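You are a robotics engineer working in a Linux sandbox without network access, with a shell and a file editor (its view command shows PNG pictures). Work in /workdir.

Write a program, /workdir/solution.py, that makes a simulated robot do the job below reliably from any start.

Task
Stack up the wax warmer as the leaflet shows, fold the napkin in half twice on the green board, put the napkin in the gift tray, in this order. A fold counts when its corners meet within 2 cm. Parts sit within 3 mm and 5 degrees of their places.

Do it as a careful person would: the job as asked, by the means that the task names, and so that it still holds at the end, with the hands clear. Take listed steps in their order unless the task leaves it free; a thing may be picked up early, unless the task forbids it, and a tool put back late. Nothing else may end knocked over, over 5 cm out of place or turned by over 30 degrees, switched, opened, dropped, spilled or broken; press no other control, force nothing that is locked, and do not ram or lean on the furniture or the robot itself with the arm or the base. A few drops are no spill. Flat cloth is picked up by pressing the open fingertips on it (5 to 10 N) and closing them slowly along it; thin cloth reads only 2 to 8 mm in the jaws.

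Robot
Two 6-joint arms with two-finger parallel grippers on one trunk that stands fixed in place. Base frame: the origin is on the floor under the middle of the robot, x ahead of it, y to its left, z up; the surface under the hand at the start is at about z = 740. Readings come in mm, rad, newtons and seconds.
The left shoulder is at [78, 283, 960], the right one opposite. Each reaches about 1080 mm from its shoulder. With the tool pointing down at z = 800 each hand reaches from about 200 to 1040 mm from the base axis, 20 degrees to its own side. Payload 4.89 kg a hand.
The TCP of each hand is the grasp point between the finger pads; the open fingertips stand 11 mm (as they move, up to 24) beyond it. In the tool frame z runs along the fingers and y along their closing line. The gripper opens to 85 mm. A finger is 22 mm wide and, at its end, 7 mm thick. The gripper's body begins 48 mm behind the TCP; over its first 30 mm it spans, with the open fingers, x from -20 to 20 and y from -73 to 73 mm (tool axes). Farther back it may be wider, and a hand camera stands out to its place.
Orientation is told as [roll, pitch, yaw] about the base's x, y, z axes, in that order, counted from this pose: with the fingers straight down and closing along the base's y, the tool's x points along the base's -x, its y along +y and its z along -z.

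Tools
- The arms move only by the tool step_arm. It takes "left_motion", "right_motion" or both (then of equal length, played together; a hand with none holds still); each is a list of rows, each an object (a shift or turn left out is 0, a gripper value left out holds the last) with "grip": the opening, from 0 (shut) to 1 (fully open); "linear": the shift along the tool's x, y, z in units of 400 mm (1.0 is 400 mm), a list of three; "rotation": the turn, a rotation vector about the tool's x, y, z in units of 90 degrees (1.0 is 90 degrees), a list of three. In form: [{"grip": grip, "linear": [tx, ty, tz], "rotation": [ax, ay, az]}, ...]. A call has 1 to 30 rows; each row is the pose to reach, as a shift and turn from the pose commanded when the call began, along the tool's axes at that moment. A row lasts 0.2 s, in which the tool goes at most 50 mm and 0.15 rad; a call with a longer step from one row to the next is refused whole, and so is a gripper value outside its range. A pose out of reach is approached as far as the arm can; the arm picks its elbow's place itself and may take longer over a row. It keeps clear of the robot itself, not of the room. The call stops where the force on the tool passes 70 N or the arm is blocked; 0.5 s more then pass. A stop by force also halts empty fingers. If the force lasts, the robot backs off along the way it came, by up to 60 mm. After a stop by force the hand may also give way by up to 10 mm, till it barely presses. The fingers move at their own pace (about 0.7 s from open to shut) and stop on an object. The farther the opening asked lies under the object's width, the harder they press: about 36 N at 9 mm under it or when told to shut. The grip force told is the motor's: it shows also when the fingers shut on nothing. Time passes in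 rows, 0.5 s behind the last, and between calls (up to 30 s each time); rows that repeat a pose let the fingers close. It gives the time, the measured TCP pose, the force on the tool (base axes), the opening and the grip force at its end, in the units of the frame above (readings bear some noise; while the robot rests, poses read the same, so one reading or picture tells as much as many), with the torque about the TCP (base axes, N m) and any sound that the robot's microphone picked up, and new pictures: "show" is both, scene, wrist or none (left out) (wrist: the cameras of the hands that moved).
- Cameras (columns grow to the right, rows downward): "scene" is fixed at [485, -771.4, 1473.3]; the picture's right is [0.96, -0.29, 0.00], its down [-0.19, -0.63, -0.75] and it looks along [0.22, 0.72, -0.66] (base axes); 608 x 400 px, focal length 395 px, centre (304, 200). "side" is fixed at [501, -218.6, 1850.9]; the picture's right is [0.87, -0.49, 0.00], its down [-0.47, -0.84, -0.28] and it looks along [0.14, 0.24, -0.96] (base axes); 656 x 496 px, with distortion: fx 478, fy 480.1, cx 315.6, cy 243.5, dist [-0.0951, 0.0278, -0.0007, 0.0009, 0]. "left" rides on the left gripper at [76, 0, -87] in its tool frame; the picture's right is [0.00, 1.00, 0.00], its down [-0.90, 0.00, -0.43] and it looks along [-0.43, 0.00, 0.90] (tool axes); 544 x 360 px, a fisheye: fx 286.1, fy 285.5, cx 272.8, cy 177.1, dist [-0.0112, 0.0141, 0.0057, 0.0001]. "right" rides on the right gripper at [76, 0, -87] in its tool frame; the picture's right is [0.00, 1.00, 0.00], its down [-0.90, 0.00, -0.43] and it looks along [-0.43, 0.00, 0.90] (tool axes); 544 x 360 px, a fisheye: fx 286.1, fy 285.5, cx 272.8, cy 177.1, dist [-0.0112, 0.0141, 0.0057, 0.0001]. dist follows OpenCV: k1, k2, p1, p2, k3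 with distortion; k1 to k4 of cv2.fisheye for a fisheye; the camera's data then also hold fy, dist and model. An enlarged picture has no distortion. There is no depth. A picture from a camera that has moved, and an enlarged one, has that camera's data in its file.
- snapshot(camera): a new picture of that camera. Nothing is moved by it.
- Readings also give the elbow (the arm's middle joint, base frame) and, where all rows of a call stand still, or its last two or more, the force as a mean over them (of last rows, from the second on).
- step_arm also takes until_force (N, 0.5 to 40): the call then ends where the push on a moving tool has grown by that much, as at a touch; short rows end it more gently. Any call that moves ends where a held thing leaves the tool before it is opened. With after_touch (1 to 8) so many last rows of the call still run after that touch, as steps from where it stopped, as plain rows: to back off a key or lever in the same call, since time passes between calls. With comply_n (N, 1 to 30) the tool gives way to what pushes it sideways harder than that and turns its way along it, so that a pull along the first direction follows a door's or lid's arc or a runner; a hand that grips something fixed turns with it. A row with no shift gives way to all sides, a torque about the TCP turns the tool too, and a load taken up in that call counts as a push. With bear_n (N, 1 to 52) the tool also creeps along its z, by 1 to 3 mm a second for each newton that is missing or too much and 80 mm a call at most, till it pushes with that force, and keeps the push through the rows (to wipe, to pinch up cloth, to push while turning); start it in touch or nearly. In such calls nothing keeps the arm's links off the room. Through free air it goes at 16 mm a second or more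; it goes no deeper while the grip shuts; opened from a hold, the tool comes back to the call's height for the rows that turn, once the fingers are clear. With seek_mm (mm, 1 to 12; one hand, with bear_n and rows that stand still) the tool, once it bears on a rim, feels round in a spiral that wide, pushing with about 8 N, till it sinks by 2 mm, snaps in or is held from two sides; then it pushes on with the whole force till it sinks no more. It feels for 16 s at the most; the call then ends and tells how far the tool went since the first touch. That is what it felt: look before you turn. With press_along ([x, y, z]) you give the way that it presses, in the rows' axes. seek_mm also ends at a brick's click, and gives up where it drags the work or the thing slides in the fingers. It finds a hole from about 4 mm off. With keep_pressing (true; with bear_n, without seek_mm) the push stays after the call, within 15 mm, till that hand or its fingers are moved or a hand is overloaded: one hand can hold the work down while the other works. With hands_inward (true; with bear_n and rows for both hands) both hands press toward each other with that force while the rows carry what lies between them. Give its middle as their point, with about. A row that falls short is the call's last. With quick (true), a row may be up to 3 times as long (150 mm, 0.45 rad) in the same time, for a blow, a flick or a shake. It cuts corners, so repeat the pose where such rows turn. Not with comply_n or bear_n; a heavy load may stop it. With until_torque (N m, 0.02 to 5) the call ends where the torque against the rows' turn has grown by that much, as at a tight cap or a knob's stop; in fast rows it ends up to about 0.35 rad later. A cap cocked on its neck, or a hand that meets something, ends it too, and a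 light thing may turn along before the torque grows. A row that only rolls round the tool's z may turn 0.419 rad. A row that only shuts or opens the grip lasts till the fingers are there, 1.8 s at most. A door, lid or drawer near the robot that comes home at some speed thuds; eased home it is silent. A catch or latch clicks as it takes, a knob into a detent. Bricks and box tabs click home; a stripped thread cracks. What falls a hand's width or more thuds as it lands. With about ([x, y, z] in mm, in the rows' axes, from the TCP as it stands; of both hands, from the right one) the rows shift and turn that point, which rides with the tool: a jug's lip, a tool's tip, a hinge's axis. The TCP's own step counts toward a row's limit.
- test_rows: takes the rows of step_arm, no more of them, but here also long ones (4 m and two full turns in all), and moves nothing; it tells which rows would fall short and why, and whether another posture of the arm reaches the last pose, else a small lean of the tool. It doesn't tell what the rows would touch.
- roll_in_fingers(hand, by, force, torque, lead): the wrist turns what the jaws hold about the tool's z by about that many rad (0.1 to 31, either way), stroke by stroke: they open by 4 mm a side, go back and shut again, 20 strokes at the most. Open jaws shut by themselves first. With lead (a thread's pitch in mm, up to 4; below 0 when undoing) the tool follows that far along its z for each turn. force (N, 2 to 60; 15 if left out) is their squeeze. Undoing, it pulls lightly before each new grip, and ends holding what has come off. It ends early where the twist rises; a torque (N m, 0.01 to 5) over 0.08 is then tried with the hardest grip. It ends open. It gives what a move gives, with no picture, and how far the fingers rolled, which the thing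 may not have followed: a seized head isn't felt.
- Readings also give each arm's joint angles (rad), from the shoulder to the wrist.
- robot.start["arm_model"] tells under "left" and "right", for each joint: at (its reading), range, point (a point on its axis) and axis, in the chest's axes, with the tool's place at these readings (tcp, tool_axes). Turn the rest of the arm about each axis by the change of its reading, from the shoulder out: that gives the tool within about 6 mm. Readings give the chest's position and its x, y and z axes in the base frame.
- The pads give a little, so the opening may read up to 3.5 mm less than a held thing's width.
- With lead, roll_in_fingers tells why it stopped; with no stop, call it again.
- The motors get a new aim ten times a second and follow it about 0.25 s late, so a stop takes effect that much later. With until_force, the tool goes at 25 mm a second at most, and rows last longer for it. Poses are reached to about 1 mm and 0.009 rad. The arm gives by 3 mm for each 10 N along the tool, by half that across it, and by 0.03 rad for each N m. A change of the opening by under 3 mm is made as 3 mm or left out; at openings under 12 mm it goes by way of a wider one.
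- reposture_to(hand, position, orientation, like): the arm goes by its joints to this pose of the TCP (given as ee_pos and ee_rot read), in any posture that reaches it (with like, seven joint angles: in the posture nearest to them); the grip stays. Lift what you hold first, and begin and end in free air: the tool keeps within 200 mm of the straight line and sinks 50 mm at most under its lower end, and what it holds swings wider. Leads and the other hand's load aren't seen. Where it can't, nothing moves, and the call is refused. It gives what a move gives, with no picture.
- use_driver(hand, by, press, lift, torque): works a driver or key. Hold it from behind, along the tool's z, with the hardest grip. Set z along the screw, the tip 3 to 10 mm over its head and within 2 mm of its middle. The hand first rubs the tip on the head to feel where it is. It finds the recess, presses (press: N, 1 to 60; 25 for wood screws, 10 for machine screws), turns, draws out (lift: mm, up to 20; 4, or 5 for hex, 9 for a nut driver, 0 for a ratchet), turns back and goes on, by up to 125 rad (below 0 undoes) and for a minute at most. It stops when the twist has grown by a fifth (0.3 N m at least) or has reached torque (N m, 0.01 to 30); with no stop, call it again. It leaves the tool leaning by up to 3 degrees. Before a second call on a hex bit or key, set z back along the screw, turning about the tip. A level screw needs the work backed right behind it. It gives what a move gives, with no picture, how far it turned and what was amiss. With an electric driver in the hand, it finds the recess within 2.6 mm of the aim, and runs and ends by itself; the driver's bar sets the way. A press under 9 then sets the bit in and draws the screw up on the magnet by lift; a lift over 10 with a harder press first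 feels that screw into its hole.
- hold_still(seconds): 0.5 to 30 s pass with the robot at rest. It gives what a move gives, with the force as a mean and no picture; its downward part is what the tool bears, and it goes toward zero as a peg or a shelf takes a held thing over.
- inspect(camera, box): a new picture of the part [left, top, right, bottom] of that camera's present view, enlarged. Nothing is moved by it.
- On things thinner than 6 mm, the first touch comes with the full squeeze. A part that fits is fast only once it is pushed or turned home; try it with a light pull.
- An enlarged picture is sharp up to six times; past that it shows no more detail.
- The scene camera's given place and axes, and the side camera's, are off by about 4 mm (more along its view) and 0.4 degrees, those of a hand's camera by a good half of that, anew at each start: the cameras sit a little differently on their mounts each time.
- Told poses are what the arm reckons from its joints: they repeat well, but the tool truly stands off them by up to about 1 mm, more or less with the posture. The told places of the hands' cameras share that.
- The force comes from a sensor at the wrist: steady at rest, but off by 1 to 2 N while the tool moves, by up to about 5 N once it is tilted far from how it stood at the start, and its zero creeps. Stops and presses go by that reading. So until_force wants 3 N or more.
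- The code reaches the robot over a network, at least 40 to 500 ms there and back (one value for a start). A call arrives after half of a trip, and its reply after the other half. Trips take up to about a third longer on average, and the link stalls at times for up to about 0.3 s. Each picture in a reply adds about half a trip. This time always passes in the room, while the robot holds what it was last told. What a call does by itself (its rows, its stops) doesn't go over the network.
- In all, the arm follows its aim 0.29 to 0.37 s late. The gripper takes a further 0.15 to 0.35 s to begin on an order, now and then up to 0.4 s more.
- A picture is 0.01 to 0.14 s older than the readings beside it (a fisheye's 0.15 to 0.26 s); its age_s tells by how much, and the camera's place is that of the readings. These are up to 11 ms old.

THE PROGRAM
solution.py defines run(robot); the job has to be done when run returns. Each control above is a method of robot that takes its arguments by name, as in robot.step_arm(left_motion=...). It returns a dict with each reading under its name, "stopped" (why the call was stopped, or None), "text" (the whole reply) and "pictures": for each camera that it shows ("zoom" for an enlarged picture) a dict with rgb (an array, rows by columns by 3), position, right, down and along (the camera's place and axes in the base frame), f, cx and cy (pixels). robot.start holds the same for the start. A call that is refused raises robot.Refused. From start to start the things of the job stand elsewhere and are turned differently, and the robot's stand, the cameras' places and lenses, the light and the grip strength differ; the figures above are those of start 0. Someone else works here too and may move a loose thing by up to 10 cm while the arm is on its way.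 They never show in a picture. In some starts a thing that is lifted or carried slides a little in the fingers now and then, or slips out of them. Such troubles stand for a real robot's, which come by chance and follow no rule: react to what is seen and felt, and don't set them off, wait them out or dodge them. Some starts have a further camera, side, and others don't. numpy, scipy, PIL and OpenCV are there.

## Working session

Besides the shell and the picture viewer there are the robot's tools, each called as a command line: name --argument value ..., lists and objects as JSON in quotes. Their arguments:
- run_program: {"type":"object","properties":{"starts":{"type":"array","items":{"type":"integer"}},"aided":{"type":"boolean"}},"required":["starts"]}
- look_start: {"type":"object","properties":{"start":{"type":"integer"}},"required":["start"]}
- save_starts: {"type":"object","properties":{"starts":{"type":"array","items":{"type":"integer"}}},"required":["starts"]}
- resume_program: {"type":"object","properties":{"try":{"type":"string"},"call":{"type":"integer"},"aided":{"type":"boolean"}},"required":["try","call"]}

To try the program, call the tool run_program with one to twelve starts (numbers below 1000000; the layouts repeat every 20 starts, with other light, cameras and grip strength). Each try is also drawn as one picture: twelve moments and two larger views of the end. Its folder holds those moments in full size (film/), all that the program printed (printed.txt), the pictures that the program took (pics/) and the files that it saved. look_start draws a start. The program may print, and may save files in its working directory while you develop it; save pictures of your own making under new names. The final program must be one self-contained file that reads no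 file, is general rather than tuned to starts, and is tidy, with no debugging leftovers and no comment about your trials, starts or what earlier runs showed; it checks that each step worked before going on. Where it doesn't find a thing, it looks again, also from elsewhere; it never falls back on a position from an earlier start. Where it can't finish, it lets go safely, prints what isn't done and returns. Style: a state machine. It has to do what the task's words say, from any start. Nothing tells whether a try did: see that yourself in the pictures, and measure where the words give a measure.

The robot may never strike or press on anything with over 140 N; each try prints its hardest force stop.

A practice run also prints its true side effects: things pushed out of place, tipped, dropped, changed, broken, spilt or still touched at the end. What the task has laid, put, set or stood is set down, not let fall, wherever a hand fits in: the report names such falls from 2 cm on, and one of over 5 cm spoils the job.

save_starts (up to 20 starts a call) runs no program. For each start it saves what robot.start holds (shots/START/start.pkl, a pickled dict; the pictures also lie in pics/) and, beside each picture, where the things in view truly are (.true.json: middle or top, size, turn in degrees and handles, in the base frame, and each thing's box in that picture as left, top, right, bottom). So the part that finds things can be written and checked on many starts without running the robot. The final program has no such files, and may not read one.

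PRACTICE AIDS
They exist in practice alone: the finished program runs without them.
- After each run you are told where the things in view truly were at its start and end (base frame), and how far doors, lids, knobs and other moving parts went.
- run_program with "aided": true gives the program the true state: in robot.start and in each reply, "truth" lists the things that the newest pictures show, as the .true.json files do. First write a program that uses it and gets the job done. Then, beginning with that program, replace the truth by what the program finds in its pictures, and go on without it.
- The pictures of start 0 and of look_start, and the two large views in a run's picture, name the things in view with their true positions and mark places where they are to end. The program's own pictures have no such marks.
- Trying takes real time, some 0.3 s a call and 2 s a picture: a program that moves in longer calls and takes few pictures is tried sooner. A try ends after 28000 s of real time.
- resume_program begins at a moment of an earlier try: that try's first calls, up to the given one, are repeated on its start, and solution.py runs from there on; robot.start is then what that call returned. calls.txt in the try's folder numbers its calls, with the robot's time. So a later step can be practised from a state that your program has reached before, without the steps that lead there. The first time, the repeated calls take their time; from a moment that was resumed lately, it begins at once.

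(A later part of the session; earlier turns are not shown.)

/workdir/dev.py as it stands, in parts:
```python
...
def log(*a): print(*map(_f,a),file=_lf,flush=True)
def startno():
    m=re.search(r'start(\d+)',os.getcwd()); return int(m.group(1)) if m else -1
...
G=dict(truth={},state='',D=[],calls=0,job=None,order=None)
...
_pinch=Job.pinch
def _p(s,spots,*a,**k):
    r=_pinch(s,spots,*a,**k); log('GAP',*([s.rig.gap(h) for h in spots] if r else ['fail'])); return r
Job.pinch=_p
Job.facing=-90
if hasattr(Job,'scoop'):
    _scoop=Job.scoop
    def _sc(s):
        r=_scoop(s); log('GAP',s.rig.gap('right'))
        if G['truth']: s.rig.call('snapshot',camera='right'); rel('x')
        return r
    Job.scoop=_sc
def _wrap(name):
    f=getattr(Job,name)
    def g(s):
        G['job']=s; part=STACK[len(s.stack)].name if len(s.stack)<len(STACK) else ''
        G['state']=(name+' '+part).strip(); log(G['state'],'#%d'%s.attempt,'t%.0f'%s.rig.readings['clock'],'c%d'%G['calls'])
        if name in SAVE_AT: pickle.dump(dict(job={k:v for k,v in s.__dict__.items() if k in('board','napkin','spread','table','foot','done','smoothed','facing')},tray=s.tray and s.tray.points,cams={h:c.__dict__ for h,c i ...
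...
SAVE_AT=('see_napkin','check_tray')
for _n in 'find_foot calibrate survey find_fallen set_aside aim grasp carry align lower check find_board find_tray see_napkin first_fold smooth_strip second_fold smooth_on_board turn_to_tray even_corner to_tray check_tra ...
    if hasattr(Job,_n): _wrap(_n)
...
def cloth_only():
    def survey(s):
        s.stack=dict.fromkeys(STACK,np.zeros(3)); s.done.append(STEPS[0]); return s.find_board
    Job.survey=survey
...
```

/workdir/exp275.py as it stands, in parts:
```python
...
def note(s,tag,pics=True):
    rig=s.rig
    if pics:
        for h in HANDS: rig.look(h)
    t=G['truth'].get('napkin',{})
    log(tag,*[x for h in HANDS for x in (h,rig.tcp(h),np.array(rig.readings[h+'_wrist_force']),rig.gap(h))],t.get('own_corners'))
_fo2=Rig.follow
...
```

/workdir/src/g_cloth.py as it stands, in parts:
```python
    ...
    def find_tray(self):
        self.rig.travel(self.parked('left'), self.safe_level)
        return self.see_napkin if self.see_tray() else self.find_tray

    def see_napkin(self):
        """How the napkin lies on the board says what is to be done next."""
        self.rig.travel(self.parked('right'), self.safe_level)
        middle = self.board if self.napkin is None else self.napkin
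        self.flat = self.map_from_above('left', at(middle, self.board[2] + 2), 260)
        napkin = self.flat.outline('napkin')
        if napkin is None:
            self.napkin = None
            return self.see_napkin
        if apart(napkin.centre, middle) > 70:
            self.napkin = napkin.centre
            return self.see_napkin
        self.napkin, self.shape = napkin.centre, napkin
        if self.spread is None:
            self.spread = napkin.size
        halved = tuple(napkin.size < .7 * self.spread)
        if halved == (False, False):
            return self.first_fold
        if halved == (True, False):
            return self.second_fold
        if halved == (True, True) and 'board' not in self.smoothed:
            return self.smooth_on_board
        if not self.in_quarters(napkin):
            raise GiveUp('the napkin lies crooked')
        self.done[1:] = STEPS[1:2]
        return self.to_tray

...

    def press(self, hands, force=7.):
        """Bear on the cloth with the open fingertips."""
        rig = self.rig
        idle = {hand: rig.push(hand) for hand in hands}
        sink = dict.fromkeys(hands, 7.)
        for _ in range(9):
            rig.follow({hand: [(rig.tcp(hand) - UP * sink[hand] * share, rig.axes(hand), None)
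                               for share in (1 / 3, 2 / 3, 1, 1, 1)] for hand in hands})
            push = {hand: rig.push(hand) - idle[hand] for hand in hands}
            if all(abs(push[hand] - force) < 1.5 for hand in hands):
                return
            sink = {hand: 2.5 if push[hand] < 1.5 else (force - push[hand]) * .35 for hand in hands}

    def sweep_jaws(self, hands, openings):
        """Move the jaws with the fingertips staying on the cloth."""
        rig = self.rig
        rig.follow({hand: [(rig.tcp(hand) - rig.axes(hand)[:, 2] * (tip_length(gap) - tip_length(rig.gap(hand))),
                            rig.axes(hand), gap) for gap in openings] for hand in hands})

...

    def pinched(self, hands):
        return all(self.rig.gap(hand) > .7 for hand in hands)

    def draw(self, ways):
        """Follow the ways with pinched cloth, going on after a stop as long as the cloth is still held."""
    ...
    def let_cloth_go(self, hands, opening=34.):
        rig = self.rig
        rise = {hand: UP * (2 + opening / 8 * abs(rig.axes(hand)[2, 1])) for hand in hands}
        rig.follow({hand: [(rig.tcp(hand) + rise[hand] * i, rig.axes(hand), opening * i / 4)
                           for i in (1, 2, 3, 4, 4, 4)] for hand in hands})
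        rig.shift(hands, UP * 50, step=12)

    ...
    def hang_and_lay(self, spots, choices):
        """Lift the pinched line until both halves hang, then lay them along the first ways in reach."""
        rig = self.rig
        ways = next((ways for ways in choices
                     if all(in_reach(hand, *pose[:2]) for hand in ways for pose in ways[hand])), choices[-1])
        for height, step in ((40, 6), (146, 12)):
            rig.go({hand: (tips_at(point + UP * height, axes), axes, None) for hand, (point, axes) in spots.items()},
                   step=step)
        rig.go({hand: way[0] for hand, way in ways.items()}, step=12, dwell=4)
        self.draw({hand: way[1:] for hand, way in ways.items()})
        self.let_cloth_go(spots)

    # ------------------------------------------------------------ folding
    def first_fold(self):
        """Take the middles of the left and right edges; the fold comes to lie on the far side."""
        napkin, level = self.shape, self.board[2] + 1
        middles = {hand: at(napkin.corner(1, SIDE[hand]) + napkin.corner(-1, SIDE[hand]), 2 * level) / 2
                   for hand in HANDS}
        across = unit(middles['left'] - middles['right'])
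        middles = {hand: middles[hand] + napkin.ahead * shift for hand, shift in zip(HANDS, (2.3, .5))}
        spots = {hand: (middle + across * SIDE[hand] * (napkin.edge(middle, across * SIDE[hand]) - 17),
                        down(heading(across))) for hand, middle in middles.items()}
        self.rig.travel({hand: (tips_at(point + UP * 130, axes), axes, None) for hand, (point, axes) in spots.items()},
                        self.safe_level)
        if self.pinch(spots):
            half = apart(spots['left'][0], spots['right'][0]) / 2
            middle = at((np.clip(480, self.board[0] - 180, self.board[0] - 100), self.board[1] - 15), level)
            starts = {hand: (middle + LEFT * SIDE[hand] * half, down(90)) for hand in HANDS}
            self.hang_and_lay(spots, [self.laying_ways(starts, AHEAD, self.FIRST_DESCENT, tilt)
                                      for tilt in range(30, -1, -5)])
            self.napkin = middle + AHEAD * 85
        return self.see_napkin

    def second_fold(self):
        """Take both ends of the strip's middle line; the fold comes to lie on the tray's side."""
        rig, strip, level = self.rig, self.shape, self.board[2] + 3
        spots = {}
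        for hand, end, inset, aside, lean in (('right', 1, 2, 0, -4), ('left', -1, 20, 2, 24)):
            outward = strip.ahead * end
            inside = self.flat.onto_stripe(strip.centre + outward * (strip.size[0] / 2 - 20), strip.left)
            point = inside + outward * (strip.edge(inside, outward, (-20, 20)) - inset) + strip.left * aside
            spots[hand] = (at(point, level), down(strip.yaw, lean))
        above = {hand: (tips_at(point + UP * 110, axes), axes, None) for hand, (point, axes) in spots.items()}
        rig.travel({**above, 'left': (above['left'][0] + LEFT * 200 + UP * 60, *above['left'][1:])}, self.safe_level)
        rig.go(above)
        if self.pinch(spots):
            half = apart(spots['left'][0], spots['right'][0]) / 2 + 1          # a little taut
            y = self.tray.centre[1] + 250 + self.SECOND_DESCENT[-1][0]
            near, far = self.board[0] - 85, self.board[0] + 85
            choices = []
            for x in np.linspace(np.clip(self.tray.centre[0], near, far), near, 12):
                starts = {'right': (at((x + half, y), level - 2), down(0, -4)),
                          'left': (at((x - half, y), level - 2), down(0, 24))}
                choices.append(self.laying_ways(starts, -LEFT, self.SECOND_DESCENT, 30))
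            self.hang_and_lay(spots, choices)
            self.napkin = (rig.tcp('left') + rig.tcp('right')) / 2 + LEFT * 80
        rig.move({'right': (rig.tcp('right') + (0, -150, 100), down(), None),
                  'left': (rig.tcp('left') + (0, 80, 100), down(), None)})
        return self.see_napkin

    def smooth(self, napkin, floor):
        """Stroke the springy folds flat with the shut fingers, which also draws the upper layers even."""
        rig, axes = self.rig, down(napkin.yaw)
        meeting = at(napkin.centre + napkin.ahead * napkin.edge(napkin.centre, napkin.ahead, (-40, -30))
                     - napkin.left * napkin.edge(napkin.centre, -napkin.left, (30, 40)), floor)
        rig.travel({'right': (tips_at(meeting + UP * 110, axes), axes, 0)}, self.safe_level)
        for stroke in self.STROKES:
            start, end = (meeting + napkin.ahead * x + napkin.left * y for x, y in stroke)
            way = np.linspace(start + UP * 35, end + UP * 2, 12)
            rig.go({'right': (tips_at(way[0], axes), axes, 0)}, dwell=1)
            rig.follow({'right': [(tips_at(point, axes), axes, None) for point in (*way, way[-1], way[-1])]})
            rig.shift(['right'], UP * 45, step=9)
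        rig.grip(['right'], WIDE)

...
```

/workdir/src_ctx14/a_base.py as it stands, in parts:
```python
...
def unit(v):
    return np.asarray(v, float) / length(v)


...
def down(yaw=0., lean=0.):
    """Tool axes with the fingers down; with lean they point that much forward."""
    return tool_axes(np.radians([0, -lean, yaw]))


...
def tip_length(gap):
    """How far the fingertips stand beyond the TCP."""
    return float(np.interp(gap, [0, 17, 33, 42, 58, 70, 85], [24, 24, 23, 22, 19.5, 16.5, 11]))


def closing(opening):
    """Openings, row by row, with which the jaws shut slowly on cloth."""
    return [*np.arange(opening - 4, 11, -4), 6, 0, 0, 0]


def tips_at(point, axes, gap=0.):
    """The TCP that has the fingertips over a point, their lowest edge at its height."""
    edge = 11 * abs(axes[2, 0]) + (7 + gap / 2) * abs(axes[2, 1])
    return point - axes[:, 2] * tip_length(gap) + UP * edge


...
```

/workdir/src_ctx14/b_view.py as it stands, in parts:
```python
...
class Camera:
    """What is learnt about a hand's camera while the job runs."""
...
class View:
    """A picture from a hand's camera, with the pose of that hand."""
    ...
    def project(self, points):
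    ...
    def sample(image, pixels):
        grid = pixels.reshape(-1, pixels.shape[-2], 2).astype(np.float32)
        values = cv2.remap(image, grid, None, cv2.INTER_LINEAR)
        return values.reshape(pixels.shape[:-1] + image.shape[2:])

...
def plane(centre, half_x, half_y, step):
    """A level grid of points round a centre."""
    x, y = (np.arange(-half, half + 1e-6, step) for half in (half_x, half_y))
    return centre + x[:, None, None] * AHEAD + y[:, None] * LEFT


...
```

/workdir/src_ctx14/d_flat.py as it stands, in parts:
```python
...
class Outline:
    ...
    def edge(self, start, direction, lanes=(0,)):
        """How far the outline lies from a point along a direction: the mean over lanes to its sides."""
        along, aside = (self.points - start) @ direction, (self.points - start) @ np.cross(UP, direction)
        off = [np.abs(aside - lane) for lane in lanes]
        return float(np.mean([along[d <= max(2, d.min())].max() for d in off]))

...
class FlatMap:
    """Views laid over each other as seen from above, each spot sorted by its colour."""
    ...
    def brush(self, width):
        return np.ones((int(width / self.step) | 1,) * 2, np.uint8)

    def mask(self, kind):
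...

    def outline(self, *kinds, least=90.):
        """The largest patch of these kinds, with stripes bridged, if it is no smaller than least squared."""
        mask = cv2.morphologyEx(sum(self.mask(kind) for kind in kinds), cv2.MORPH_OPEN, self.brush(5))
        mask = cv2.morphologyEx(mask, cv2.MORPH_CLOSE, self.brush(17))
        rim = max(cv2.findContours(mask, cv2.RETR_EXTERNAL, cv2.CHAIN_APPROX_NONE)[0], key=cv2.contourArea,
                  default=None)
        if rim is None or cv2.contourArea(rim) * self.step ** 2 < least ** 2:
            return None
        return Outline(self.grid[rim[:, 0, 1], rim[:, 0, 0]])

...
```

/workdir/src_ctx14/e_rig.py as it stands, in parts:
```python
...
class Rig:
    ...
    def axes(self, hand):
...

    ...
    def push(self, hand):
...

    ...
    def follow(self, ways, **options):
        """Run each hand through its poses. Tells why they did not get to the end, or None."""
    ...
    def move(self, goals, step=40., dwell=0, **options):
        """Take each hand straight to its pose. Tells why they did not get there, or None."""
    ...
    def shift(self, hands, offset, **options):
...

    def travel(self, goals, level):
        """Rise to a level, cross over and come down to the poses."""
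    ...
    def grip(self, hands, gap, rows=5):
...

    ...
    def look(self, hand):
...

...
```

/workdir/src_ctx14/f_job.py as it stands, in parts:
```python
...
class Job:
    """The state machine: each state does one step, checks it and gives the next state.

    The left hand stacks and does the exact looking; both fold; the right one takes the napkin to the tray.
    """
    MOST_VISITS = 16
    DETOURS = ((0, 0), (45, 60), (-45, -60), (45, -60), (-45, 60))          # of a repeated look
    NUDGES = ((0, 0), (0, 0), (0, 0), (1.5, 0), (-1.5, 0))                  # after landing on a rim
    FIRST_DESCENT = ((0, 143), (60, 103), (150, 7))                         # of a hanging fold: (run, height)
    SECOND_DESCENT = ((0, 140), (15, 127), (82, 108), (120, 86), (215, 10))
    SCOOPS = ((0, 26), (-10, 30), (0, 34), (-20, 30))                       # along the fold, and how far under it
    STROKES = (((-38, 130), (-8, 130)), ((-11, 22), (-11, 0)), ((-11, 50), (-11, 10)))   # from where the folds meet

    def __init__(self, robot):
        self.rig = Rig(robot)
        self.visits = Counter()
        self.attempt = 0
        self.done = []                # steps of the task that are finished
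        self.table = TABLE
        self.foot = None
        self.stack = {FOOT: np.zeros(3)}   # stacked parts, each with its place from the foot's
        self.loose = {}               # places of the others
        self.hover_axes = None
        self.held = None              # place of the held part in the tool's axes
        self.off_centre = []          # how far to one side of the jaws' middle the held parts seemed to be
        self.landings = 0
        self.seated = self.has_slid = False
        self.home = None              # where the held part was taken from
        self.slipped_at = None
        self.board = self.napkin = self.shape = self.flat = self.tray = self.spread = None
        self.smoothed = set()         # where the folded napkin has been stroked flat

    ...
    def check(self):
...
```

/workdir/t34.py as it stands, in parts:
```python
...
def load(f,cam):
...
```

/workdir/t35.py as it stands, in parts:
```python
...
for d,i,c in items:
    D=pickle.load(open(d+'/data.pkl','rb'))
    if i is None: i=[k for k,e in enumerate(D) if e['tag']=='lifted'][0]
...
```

View /workdir/view/q.png

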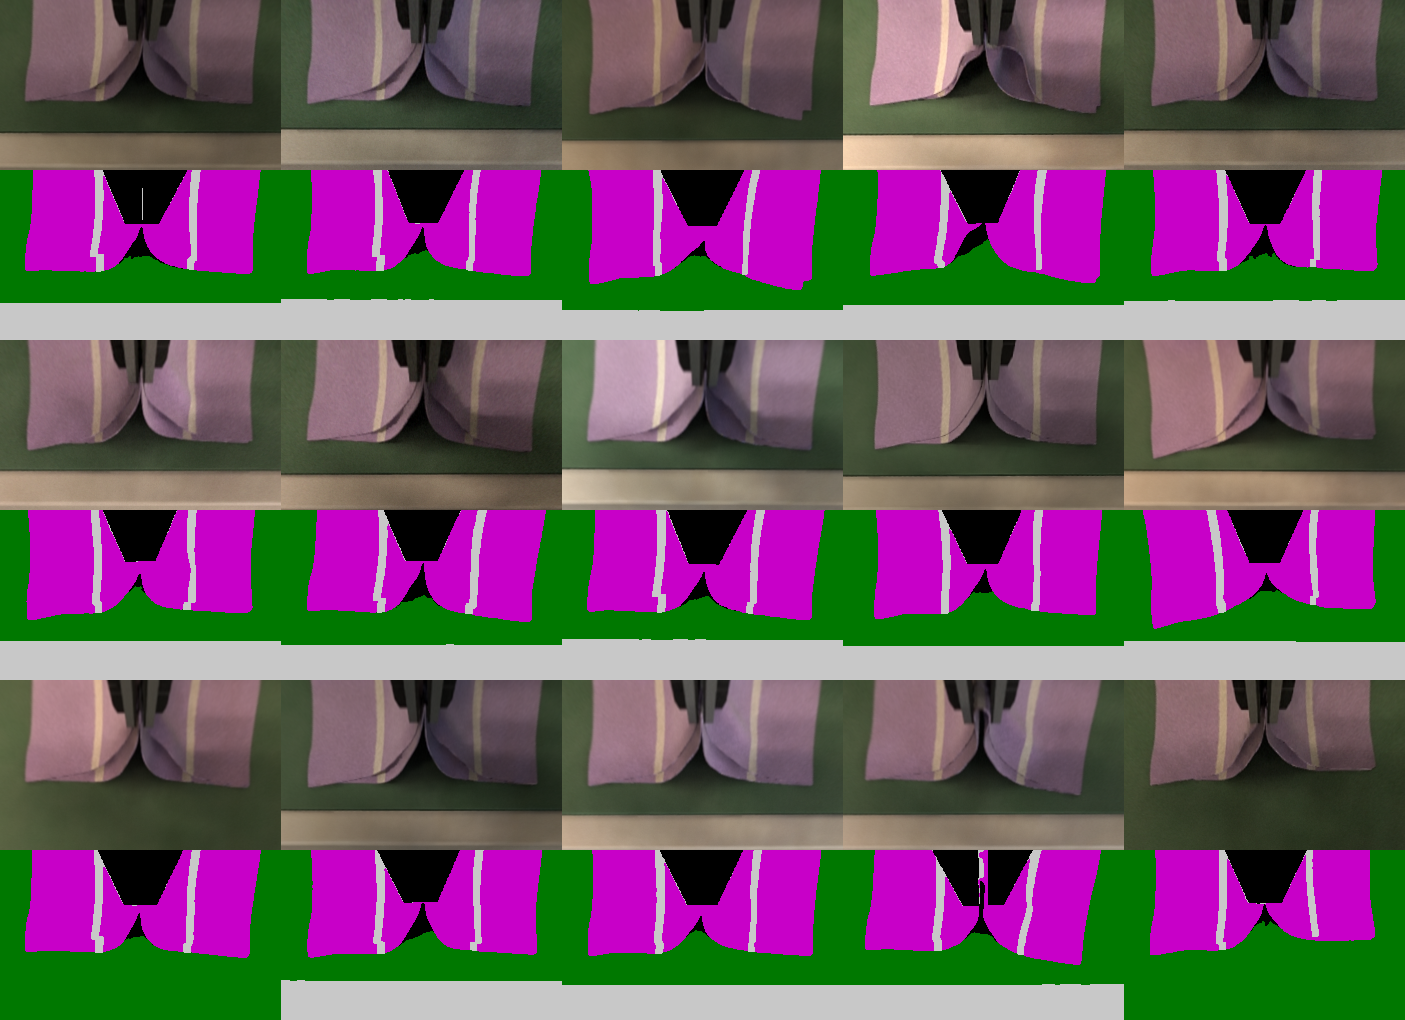

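```bash
cd /workdir && python3 - <<'E'
p='/workdir/src/g_cloth.py'; s=open(p).read()
old=s[s.index("    def sweep_jaws(self"):s.index("    def pinched(self")]
new='''    def over_spots(self, spots, height, opening=None):
        """Poses with the fingertips so high over each hand's (point, axes)."""
        return {hand: (tips_at(point + UP * height, axes), axes, opening) for hand, (point, axes) in spots.items()}

    def sweep_jaws(self, hands, openings):
        """Move the jaws with the fingertips staying on the cloth."""
        rig = self.rig
        rig.follow({hand: [(rig.tcp(hand) - rig.axes(hand)[:, 2] * (tip_length(gap) - tip_length(rig.gap(hand))),
                            rig.axes(hand), gap) for gap in openings] for hand in hands})

    def pinch(self, spots, check=None):
        """Pinch up a pleat and raise it a little. One that is skimpy, bunched or fails the check is spread again."""
        rig, opening, choosy = self.rig, 40, self.attempt < 5
        for height in (45, 6):
            rig.go(self.over_spots(spots, height, opening), dwell=2)
        self.press(spots)
        self.sweep_jaws(spots, closing(opening))
        rig.grip(spots, 0, rows=6)
        if all(1.75 < rig.gap(hand) < 8 for hand in spots) or (self.pinched(spots) and not choosy):
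            rig.go(self.over_spots(spots, 40), step=6)
            if not (check and choosy) or check():
                return True
            rig.go(self.over_spots(spots, 7), step=6, dwell=2)
            self.press(spots)
            opening += 24
        self.sweep_jaws(spots, [*range(12, opening + 9, 4), opening + 8, opening + 8])
        rig.shift(spots, UP * 50, step=12)
        return False

    def halves_match(self):
        """Whether the near corners of the raised strip would meet, if it were folded on the line between the hands."""
        near, far = (at(self.rig.tcp(hand) + self.rig.axes(hand)[:, 2] * tip_length(0), self.board[2] + 1.5)
                     for hand in HANDS)
        along, flat = unit(far - near), FlatMap([self.rig.look('left')], near, 140)
        cloth = (flat.spots('napkin') - near) @ np.array([along, np.cross(UP, along)]).T
        if not len(cloth):
            return False
        upper, lower = (cloth[(cloth @ (-1, side)).argmax()] * (1, side) for side in (1, -1))
        return length(upper - lower - self.SMOOTHING_ALLOWANCE) < 10

'''
s=s.replace(old,new)
old=s[s.index("        for height, step in ((40, 6), (146, 12)):"):s.index("        rig.go({hand: way[0] for hand")]
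s=s.replace(old,"        rig.go(self.over_spots(spots, 146), step=12)\n")
old=s[s.index("        self.rig.travel({hand: (tips_at(point + UP * 130"):s.index("        if self.pinch(spots):")]
s=s.replace(old,"        self.rig.travel(self.over_spots(spots, 130), self.safe_level)\n")
s=s.replace("        above = {hand: (tips_at(point + UP * 110, axes), axes, None) for hand, (point, axes) in spots.items()}\n","        above = self.over_spots(spots, 110)\n")
s=s.replace("        rig.go(above)\n        if self.pinch(spots):","        rig.go(above)\n        if self.pinch(spots, self.halves_match):")
open(p,'w').write(s)
p='/workdir/src/f_job.py'; s=open(p).read()
s=s.replace("    SCOOPS =","    SMOOTHING_ALLOWANCE = (-9.5, 2.5)                                       # the upper corner from the lower one\n    SCOOPS =")
open(p,'w').write(s)
p='/workdir/src/d_flat.py'; s=open(p).read()
s=s.replace('''    def outline(self''','''    def spots(self, kind):
        """All places of one kind, without specks."""
        return self.grid[cv2.morphologyEx(self.mask(kind), cv2.MORPH_OPEN, self.brush(3)) > 0]

    def outline(self''')
open(p,'w').write(s)
s=open('dev.py').read()
s=s.replace('''def _p(s,spots,*a,**k):
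    r=_pinch(s,spots,*a,**k); log('GAP',*([s.rig.gap(h) for h in spots] if r else ['fail'])); return r
Job.pinch=_p''','''def _p(s,spots,*a,**k):
    r=_pinch(s,spots,*a,**k); log('GAP',*G['gaps'],'' if r else 'fail'); return r
Job.pinch=_p
_grip=Rig.grip
def _g(s,hands,gap,rows=5):
    _grip(s,hands,gap,rows); G['gaps']=[s.gap(h) for h in hands]
Rig.grip=_g
_hm=Job.halves_match
def _m(s):
    global length
    keep=length; seen=[]
    def length(v): seen.append(v); return keep(v)
    try: r=_hm(s)
    finally: length=keep
    log('MIR',np.array(seen[-1]),r); return r
Job.halves_match=_m''')
open('dev.py','w').write(s)
E
cat > exp_undo.py <<'E'
import glob,sys
exec(''.join(open(f).read() for f in sorted(glob.glob('/workdir/src/*.py'))))
exec(open('/workdir/dev.py').read())
def find_foot(s):
    rig=s.rig; n=startno(); s.table=739.7; s.board=np.array({3022:[760,-70,743.7],2010:[610,-20,743.7]}[n]); s.spread=np.array([283.,281.]); s.napkin=at((rig.tcp('left')+rig.tcp('right'))/2,745)
    c=rig.cameras['left']; c.mount,c.table_colour=pickle.load(open('/workdir/cam_%d.pkl'%n,'rb'))
    s.stack=dict.fromkeys(STACK,np.zeros(3)); s.done.append(STEPS[0]); G['order']=[3,0,2,1]
    spots={h:(at(rig.tcp(h)+rig.axes(h)[:,2]*24,746.7),rig.axes(h)) for h in HANDS}
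    rig.go(s.over_spots(spots, 40), step=6); s.halves_match()
    rig.go(s.over_spots(spots, 7), step=6, dwell=2); s.press(spots); rig.look('left'); rig.look('right')
    opening=64
    s.sweep_jaws(HANDS,[*range(12, opening + 9, 4), opening + 8, opening + 8]); log([(rig.gap(h),rig.push(h)) for h in HANDS]); rig.look('left'); rig.look('right')
    rig.shift(HANDS, UP * 50, step=12)
    rig.move({'right': (rig.tcp('right') + (0, -150, 100), down(), None),'left': (rig.tcp('left') + (0, 80, 100), down(), None)})
    return s.find_tray
Job.find_foot=find_foot
E
cp exp_undo.py solution.py
```

```text
(no output)
```

resume_program --try "113_start2010" --call 273 --aided true

```text
start 2010: the program ran to its end; ended at 883 s after 227 calls; force stops 0; side effects: none; picture: runs/122_start2010/film.png
truly, at the start (base frame, mm): warmer foot middle [633.0, 242.0, 750.0], turned 112.0 degrees; tealight cup middle [524.0, 439.0, 749.0], turned -129.0 degrees; tealight middle [470.0, 275.0, 756.0], turned 38.0 degrees; warmer sleeve middle [775.0, 291.0, 775.0], turned -74.0 degrees; copper collar middle [683.0, 357.0, 749.0], turned -85.0 degrees; melting dish middle [802.0, 190.0, 750.0], turned 80.0 degrees; wax tart middle [647.0, 528.0, 748.0], turned 32.0 degrees; pierced dome middle [782.0, 395.0, 760.0], turned -149.0 degrees; napkin middle [598.0, -9.0, 744.0], its own corners [[453.0, 138.0, 745.0], [451.0, -144.0, 745.0], [735.0, -151.0, 745.0], [736.0, 131.0, 745.0]], 100% lying open; green board top [610.0, -20.0, 744.0], turned -90.0 degrees; gift tray top [586.0, -322.0, 745.0], turned -87.0 degrees; warmer leaflet middle [963.0, 255.0, 873.0], turned -91.0 degrees; gift tray middle [586.0, -322.0, 751.0], turned -87.0 degrees;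 wax tablet middle [605.0, 720.0, 789.0], turned -82.0 degrees
truly, at the end (base frame, mm): warmer foot middle [633.0, 242.0, 750.0], turned 112.0 degrees; warmer sleeve middle [633.0, 241.0, 789.0], turned -74.0 degrees; copper collar middle [633.0, 242.0, 826.0], turned -85.0 degrees; melting dish middle [634.0, 242.0, 839.0], turned 80.0 degrees; pierced dome middle [634.0, 241.0, 863.0], turned -149.0 degrees; napkin middle [597.0, -320.0, 748.0], its own corners [[531.0, -243.0, 748.0], [524.0, -254.0, 746.0], [545.0, -247.0, 747.0], [539.0, -246.0, 747.0]], 27% lying open; green board top [610.0, -20.0, 744.0], turned -90.0 degrees; gift tray top [587.0, -322.0, 745.0], turned -87.0 degrees; gift tray middle [587.0, -322.0, 751.0], turned -87.0 degrees; wax tablet middle [605.0, 720.0, 789.0], turned -82.0 degrees; folded class t-shirt middle [652.0, 727.0, 771.0], turned -89.0 degrees; folded class t-shirt middle [644.0, 719.0, 750.0], turned -91.0 degrees
Done: stack the wax warmer
Done: fold the napkin twice
Done: put the napkin in the gift tray
```

```bash
cd /workdir && cat runs/122_start2010/log.txt | cut -c1-160; cat > t36.py <<'E'
import glob,pickle,sys,re
exec(''.join(open(f).read() for f in sorted(glob.glob('/workdir/src/*.py'))))
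def mk(e,cam=None):
    c=Camera(); c.mount,c.table_colour=cam or e['cam']; P=dict(e['pic']); P['rgb']=cv2.imdecode(P['rgb'],1); return View(P,*e['pose'],e['gap'],c)
ims=[]
for d in sys.argv[1:]:
  D=pickle.load(open(glob.glob('runs/'+d)[0]+'/data.pkl','rb')); k=0; go=False
  for e in D:
    if e['tag']=='see_napkin':
        k+=1
        if k%2==0 or (k==1 and 'lying' not in '' and np.ptp(np.array(e['truth']['napkin']['own_corners'])[:,0])>200): continue
    elif e['tag'] not in('second_fold','find_foot') or (e['tag']=='find_foot' and len(e['truth'].get('napkin',{}))==0): continue
    v=mk(e); g=plane(at(e['truth']['napkin']['centre'],746),105,160,1.); im=v.sample(v.picture['rgb'],v.project(g))[::-1,::-1,::-1].copy()
    cv2.putText(im,d[-4:]+' '+e['tag'],(5,15),0,.5,(0,255,255)); ims.append(im)
ims+=[0*ims[0]]*(-len(ims)%5)
cv2.imwrite('view/q.png',np.vstack([np.hstack(ims[i:i+5]) for i in range(0,len(ims),5)]))
E
python3 t36.py 122_start2010
```

```text
MIR (-15.3,3.0) False
[(71.9, 2.8), (72.8, 8.4)]
find_tray #0 t481 c20
   outline tray (586.8,-322.3,759.7) (221.0,201.3) 2.53
see_napkin #0 t492 c29
   outline napkin (573.6,-29.6,745.7) (150.0,280.3) -3.38
F1 (0,12) (-3,0)
second_fold #0 t502 c36
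MIR (-13.5,0.0) False
GAP 1.90 6.80 fail
see_napkin #1 t558 c58
   outline napkin (569.7,-40.1,745.7) (149.9,279.5) -6.39
F1 (-6,11) (-4,1)
second_fold #1 t567 c67
MIR (13.4,34.3) False
GAP 1.90 5.30 fail
see_napkin #2 t622 c88
   outline napkin (567.7,-35.8,745.7) (148.1,284.6) -15.02
F1 (-9,7) (-3,-7)
second_fold #2 t632 c97
MIR (-13.7,-10.3) False
GAP 1.90 2.80 fail
see_napkin #3 t681 c118
   outline napkin (568.9,-33.4,745.7) (148.6,285.9) -18.29
F1 (-5,12) (-5,1)
second_fold #3 t690 c127
MIR (-5.4,1.6) True
GAP 1.90 5.60 
see_napkin #4 t744 c147
   outline napkin (570.7,-24.4,745.7) (153.8,143.7) 4.65
REL see (-13,1) (9,0) (-3,-8) max 22 @40
smooth_on_board #0 t751 c154
see_napkin #5 t781 c167
   outline napkin (580.1,-23.8,745.7) (149.2,143.1) 0.87
REL see (-10,2) (7,0) (-10,-9) max 19 @45
to_tray #0 t794 c175
   outline tray (586.7,-322.5,759.7) (221.3,201.4) 2.42
GAP 1.90
REL x (-10,3) (7,-1) (-10,-10) max 19 @57
check_tray #0 t835 c196
   outline napkin (588.8,-319.3,749.7) (148.4,141.9) -0.90
   outline tray (589.4,-322.6,749.7) (227.2,208.0) 2.52
REL che (-8,3) (6,-1) (-15,-8) max 22 @-246
check_tray #1 t870 c216
   outline napkin (594.2,-321.4,749.7) (152.5,144.6) -5.23
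   outline tray (589.0,-322.9,749.7) (226.6,208.1) 2.49
REL che (-8,3) (6,-1) (-15,-8) max 22 @-246
END ['stack the wax warmer', 'fold the napkin twice', 'put the napkin in the gift tray'] 882.90 cpu 4.74
```

View /workdir/view/q.png

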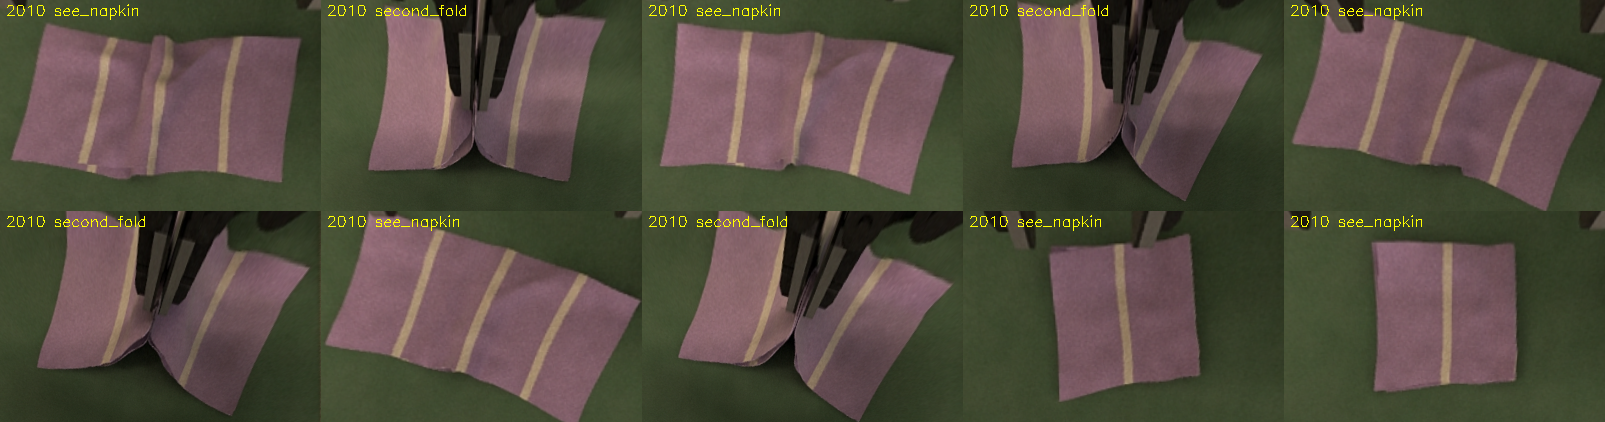

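```bash
cd /workdir && python3 - <<'E'
p='/workdir/src/g_cloth.py'; s=open(p).read()
old=s[s.index("    def sweep_jaws(self"):s.index("    def halves_match(self")]
new='''    def pinch(self, spots, opening=40):
        """Pinch up a pleat and raise it a little. At first, one that feels skimpy or bunched does not count."""
        rig = self.rig
        self.press(spots, opening)
        rig.follow({hand: [(rig.tcp(hand) - rig.axes(hand)[:, 2] * (tip_length(gap) - tip_length(opening)),
                            rig.axes(hand), gap) for gap in closing(opening)] for hand in spots})
        rig.grip(spots, 0, rows=6)
        if not self.pinched(spots) or (self.attempt < 3 and not all(1.75 < rig.gap(hand) < 8 for hand in spots)):
            return False
        rig.go(self.over_spots(spots, 40), step=6)
        return True

'''
s=s.replace(old,new)
s=s.replace('''    def press(self, hands, force=7.):
        """Bear on the cloth with the open fingertips."""
        rig = self.rig
''','''    def press(self, hands, opening, force=7.):
        """Bear on the cloth with the open fingertips, each hand at its (point, axes)."""
        rig = self.rig
        for height in (45, 6):
            rig.go(self.over_spots(hands, height, opening), dwell=2)
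''')
s=s.replace('''        self.draw({hand: way[1:] for hand, way in ways.items()})
        self.let_cloth_go(spots)
''','''        self.draw({hand: way[1:] for hand, way in ways.items()})
''')
s=s.replace('''            self.napkin = middle + AHEAD * 85
''','''            self.napkin = middle + AHEAD * 85
        self.let_cloth_go(spots)
''')
s=s.replace('''        if self.pinch(spots, self.halves_match):
''','''        self.rumpled = not (self.pinch(spots) and (self.attempt > 4 or self.halves_match()))
        if not self.rumpled:
''')
s=s.replace('''            self.napkin = (rig.tcp('left') + rig.tcp('right')) / 2 + LEFT * 80
''','''            self.napkin = (rig.tcp('left') + rig.tcp('right')) / 2 + LEFT * 80
        self.let_cloth_go(spots)
''')
s=s.replace('''            return self.second_fold
''','''            return self.stretch_strip if self.rumpled else self.second_fold
''')
s=s.replace('''    def smooth(self, napkin, floor):''','''    def stretch_strip(self):
        """Press on both ends of the strip and draw out the pleat that a bad pinch has left."""
        rig, strip = self.rig, self.shape
        middle, axes = at(strip.centre - strip.ahead * 8, self.board[2] + 1), down(strip.yaw + 90)
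        outward = {hand: strip.left * SIDE[hand] for hand in HANDS}
        spots = {hand: (middle + way * (strip.edge(middle, way) - 28), axes) for hand, way in outward.items()}
        rig.travel(self.over_spots(spots, 130), self.safe_level)
        self.press(spots, 60, 6)
        pull = max(0, self.spread[1] - strip.size[1]) / 2 + 6
        rig.move({hand: (rig.tcp(hand) + way * pull, axes, None) for hand, way in outward.items()}, step=3, dwell=2)
        rig.shift(HANDS, UP * 50, step=12)
        self.rumpled = False
        return self.see_napkin

    def smooth(self, napkin, floor):''')
open(p,'w').write(s)
p='/workdir/src/f_job.py'; s=open(p).read()
s=s.replace("        self.smoothed = set() ","        self.rumpled = False          # whether a pleat has been left in the strip\n        self.smoothed = set() ")
open(p,'w').write(s)
s=open('dev.py').read().replace("smooth_strip","stretch_strip"); open('dev.py','w').write(s)
s=open('exp_undo.py').read()
a=s.index("    rig.go(s.over_spots(spots, 7)"); b=s.index("    rig.move({'right'")
s=s[:a]+"    s.let_cloth_go(spots); s.rumpled=True\n"+s[b:]
open('exp_undo.py','w').write(s); open('solution.py','w').write(s)
E
sed -i "s/elif e\['tag'\] not in('second_fold','find_foot')/elif e['tag'] not in('second_fold',)/" t36.py
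```

```text
(no output)
```

resume_program --try "113_start2010" --call 273 --aided true

```text
start 2010: the program ran to its end; ended at 707 s after 139 calls; force stops 0; side effects: none; picture: runs/123_start2010/film.png
truly, at the start (base frame, mm): warmer foot middle [633.0, 242.0, 750.0], turned 112.0 degrees; tealight cup middle [524.0, 439.0, 749.0], turned -129.0 degrees; tealight middle [470.0, 275.0, 756.0], turned 38.0 degrees; warmer sleeve middle [775.0, 291.0, 775.0], turned -74.0 degrees; copper collar middle [683.0, 357.0, 749.0], turned -85.0 degrees; melting dish middle [802.0, 190.0, 750.0], turned 80.0 degrees; wax tart middle [647.0, 528.0, 748.0], turned 32.0 degrees; pierced dome middle [782.0, 395.0, 760.0], turned -149.0 degrees; napkin middle [598.0, -9.0, 744.0], its own corners [[453.0, 138.0, 745.0], [451.0, -144.0, 745.0], [735.0, -151.0, 745.0], [736.0, 131.0, 745.0]], 100% lying open; green board top [610.0, -20.0, 744.0], turned -90.0 degrees; gift tray top [586.0, -322.0, 745.0], turned -87.0 degrees; warmer leaflet middle [963.0, 255.0, 873.0], turned -91.0 degrees; gift tray middle [586.0, -322.0, 751.0], turned -87.0 degrees; wax tablet middle [605.0, 720.0, 789.0], turned -82.0 degrees
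truly, at the end (base frame, mm): warmer foot middle [633.0, 242.0, 750.0], turned 112.0 degrees; warmer sleeve middle [633.0, 241.0, 789.0], turned -74.0 degrees; copper collar middle [633.0, 242.0, 826.0], turned -85.0 degrees; melting dish middle [634.0, 242.0, 839.0], turned 80.0 degrees; pierced dome middle [634.0, 241.0, 863.0], turned -149.0 degrees; napkin middle [591.0, -322.0, 748.0], its own corners [[521.0, -253.0, 749.0], [524.0, -256.0, 746.0], [531.0, -252.0, 747.0], [529.0, -251.0, 748.0]], 27% lying open; green board top [610.0, -20.0, 744.0], turned -90.0 degrees; gift tray top [587.0, -322.0, 745.0], turned -87.0 degrees; gift tray middle [587.0, -322.0, 751.0], turned -87.0 degrees; wax tablet middle [605.0, 720.0, 789.0], turned -82.0 degrees; folded class t-shirt middle [652.0, 727.0, 771.0], turned -89.0 degrees; folded class t-shirt middle [644.0, 719.0, 750.0], turned -91.0 degrees
Done: stack the wax warmer
Done: fold the napkin twice
Done: put the napkin in the gift tray
```

```bash
cd /workdir; cat runs/123_start2010/log.txt | cut -c1-160; python3 t36.py 123_start2010
```

```text
MIR (-15.3,3.0) False
find_tray #0 t460 c6
   outline tray (586.9,-322.6,759.7) (221.1,201.9) 2.83
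see_napkin #0 t468 c13
   outline napkin (576.0,-27.2,745.7) (152.4,228.5) 3.78
F1 (-8,4) (1,-3)
stretch_strip #0 t478 c20
see_napkin #1 t498 c30
   outline napkin (577.2,-30.9,745.7) (150.0,285.1) 3.92
F1 (-8,1) (0,-2)
second_fold #0 t512 c39
GAP 1.90 4.70 
MIR (-1.8,1.3) True
see_napkin #2 t568 c59
   outline napkin (582.2,-17.4,745.7) (151.2,144.4) -0.98
REL see (-13,-4) (5,-3) (-3,-11) max 18 @57
smooth_on_board #0 t575 c66
see_napkin #3 t606 c79
   outline napkin (585.4,-22.6,745.7) (145.6,146.2) -5.36
REL see (-10,-2) (2,0) (-7,-8) max 12 @54
to_tray #0 t617 c87
   outline tray (586.5,-322.3,759.7) (221.2,201.5) 2.49
GAP 2.50
REL x (-11,-1) (1,-1) (-7,-8) max 12 @66
check_tray #0 t658 c108
   outline napkin (587.9,-322.4,749.7) (147.1,143.0) 0.76
   outline tray (589.7,-322.6,749.7) (227.0,208.2) 2.53
REL che (-8,-2) (2,-1) (-5,-5) max 10 @-251
check_tray #1 t694 c128
   outline napkin (591.1,-324.8,749.7) (147.3,143.0) -1.08
   outline tray (589.0,-323.3,749.7) (226.5,208.0) 2.63
REL che (-8,-2) (2,-1) (-5,-5) max 10 @-251
END ['stack the wax warmer', 'fold the napkin twice', 'put the napkin in the gift tray'] 706.80 cpu 3.70
```

View /workdir/view/q.png

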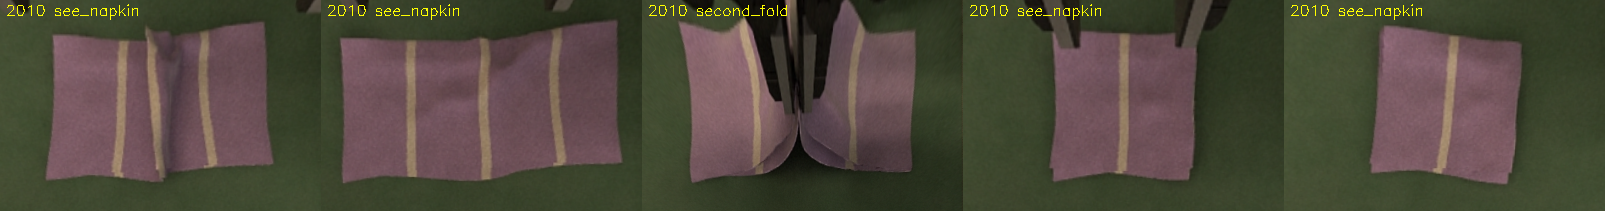

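```bash
cd /workdir && cat > solution.py <<'E'
import glob,sys
exec(''.join(open(f).read() for f in sorted(glob.glob('/workdir/src/*.py'))))
exec(open('/workdir/dev.py').read())
cloth_only()
OFF={0:(0,0),1:(-4,-4),2:(-3,0),3:(4,4),4:(-5,0),5:(0,6),6:(0,0),7:(0,-6),8:(5,0),9:(-4,-4),10:(0,0),11:(-4,3)}[startno()%12]
_pp=Job.pinch
def pinch(s,spots):
    if G['state'].startswith('second') and not s.attempt:
        log('OFF far,near',OFF)
        for h,o in zip(('right','left'),OFF): spots[h]=(spots[h][0]+LEFT*o,spots[h][1])
    return _pp(s,spots)
Job.pinch=pinch
_h2=Job.halves_match
Job.halves_match=lambda s:_h2(s) and s.attempt>(1 if startno()%12 in(0,6) else 0)
E
```

```text
(no output)
```

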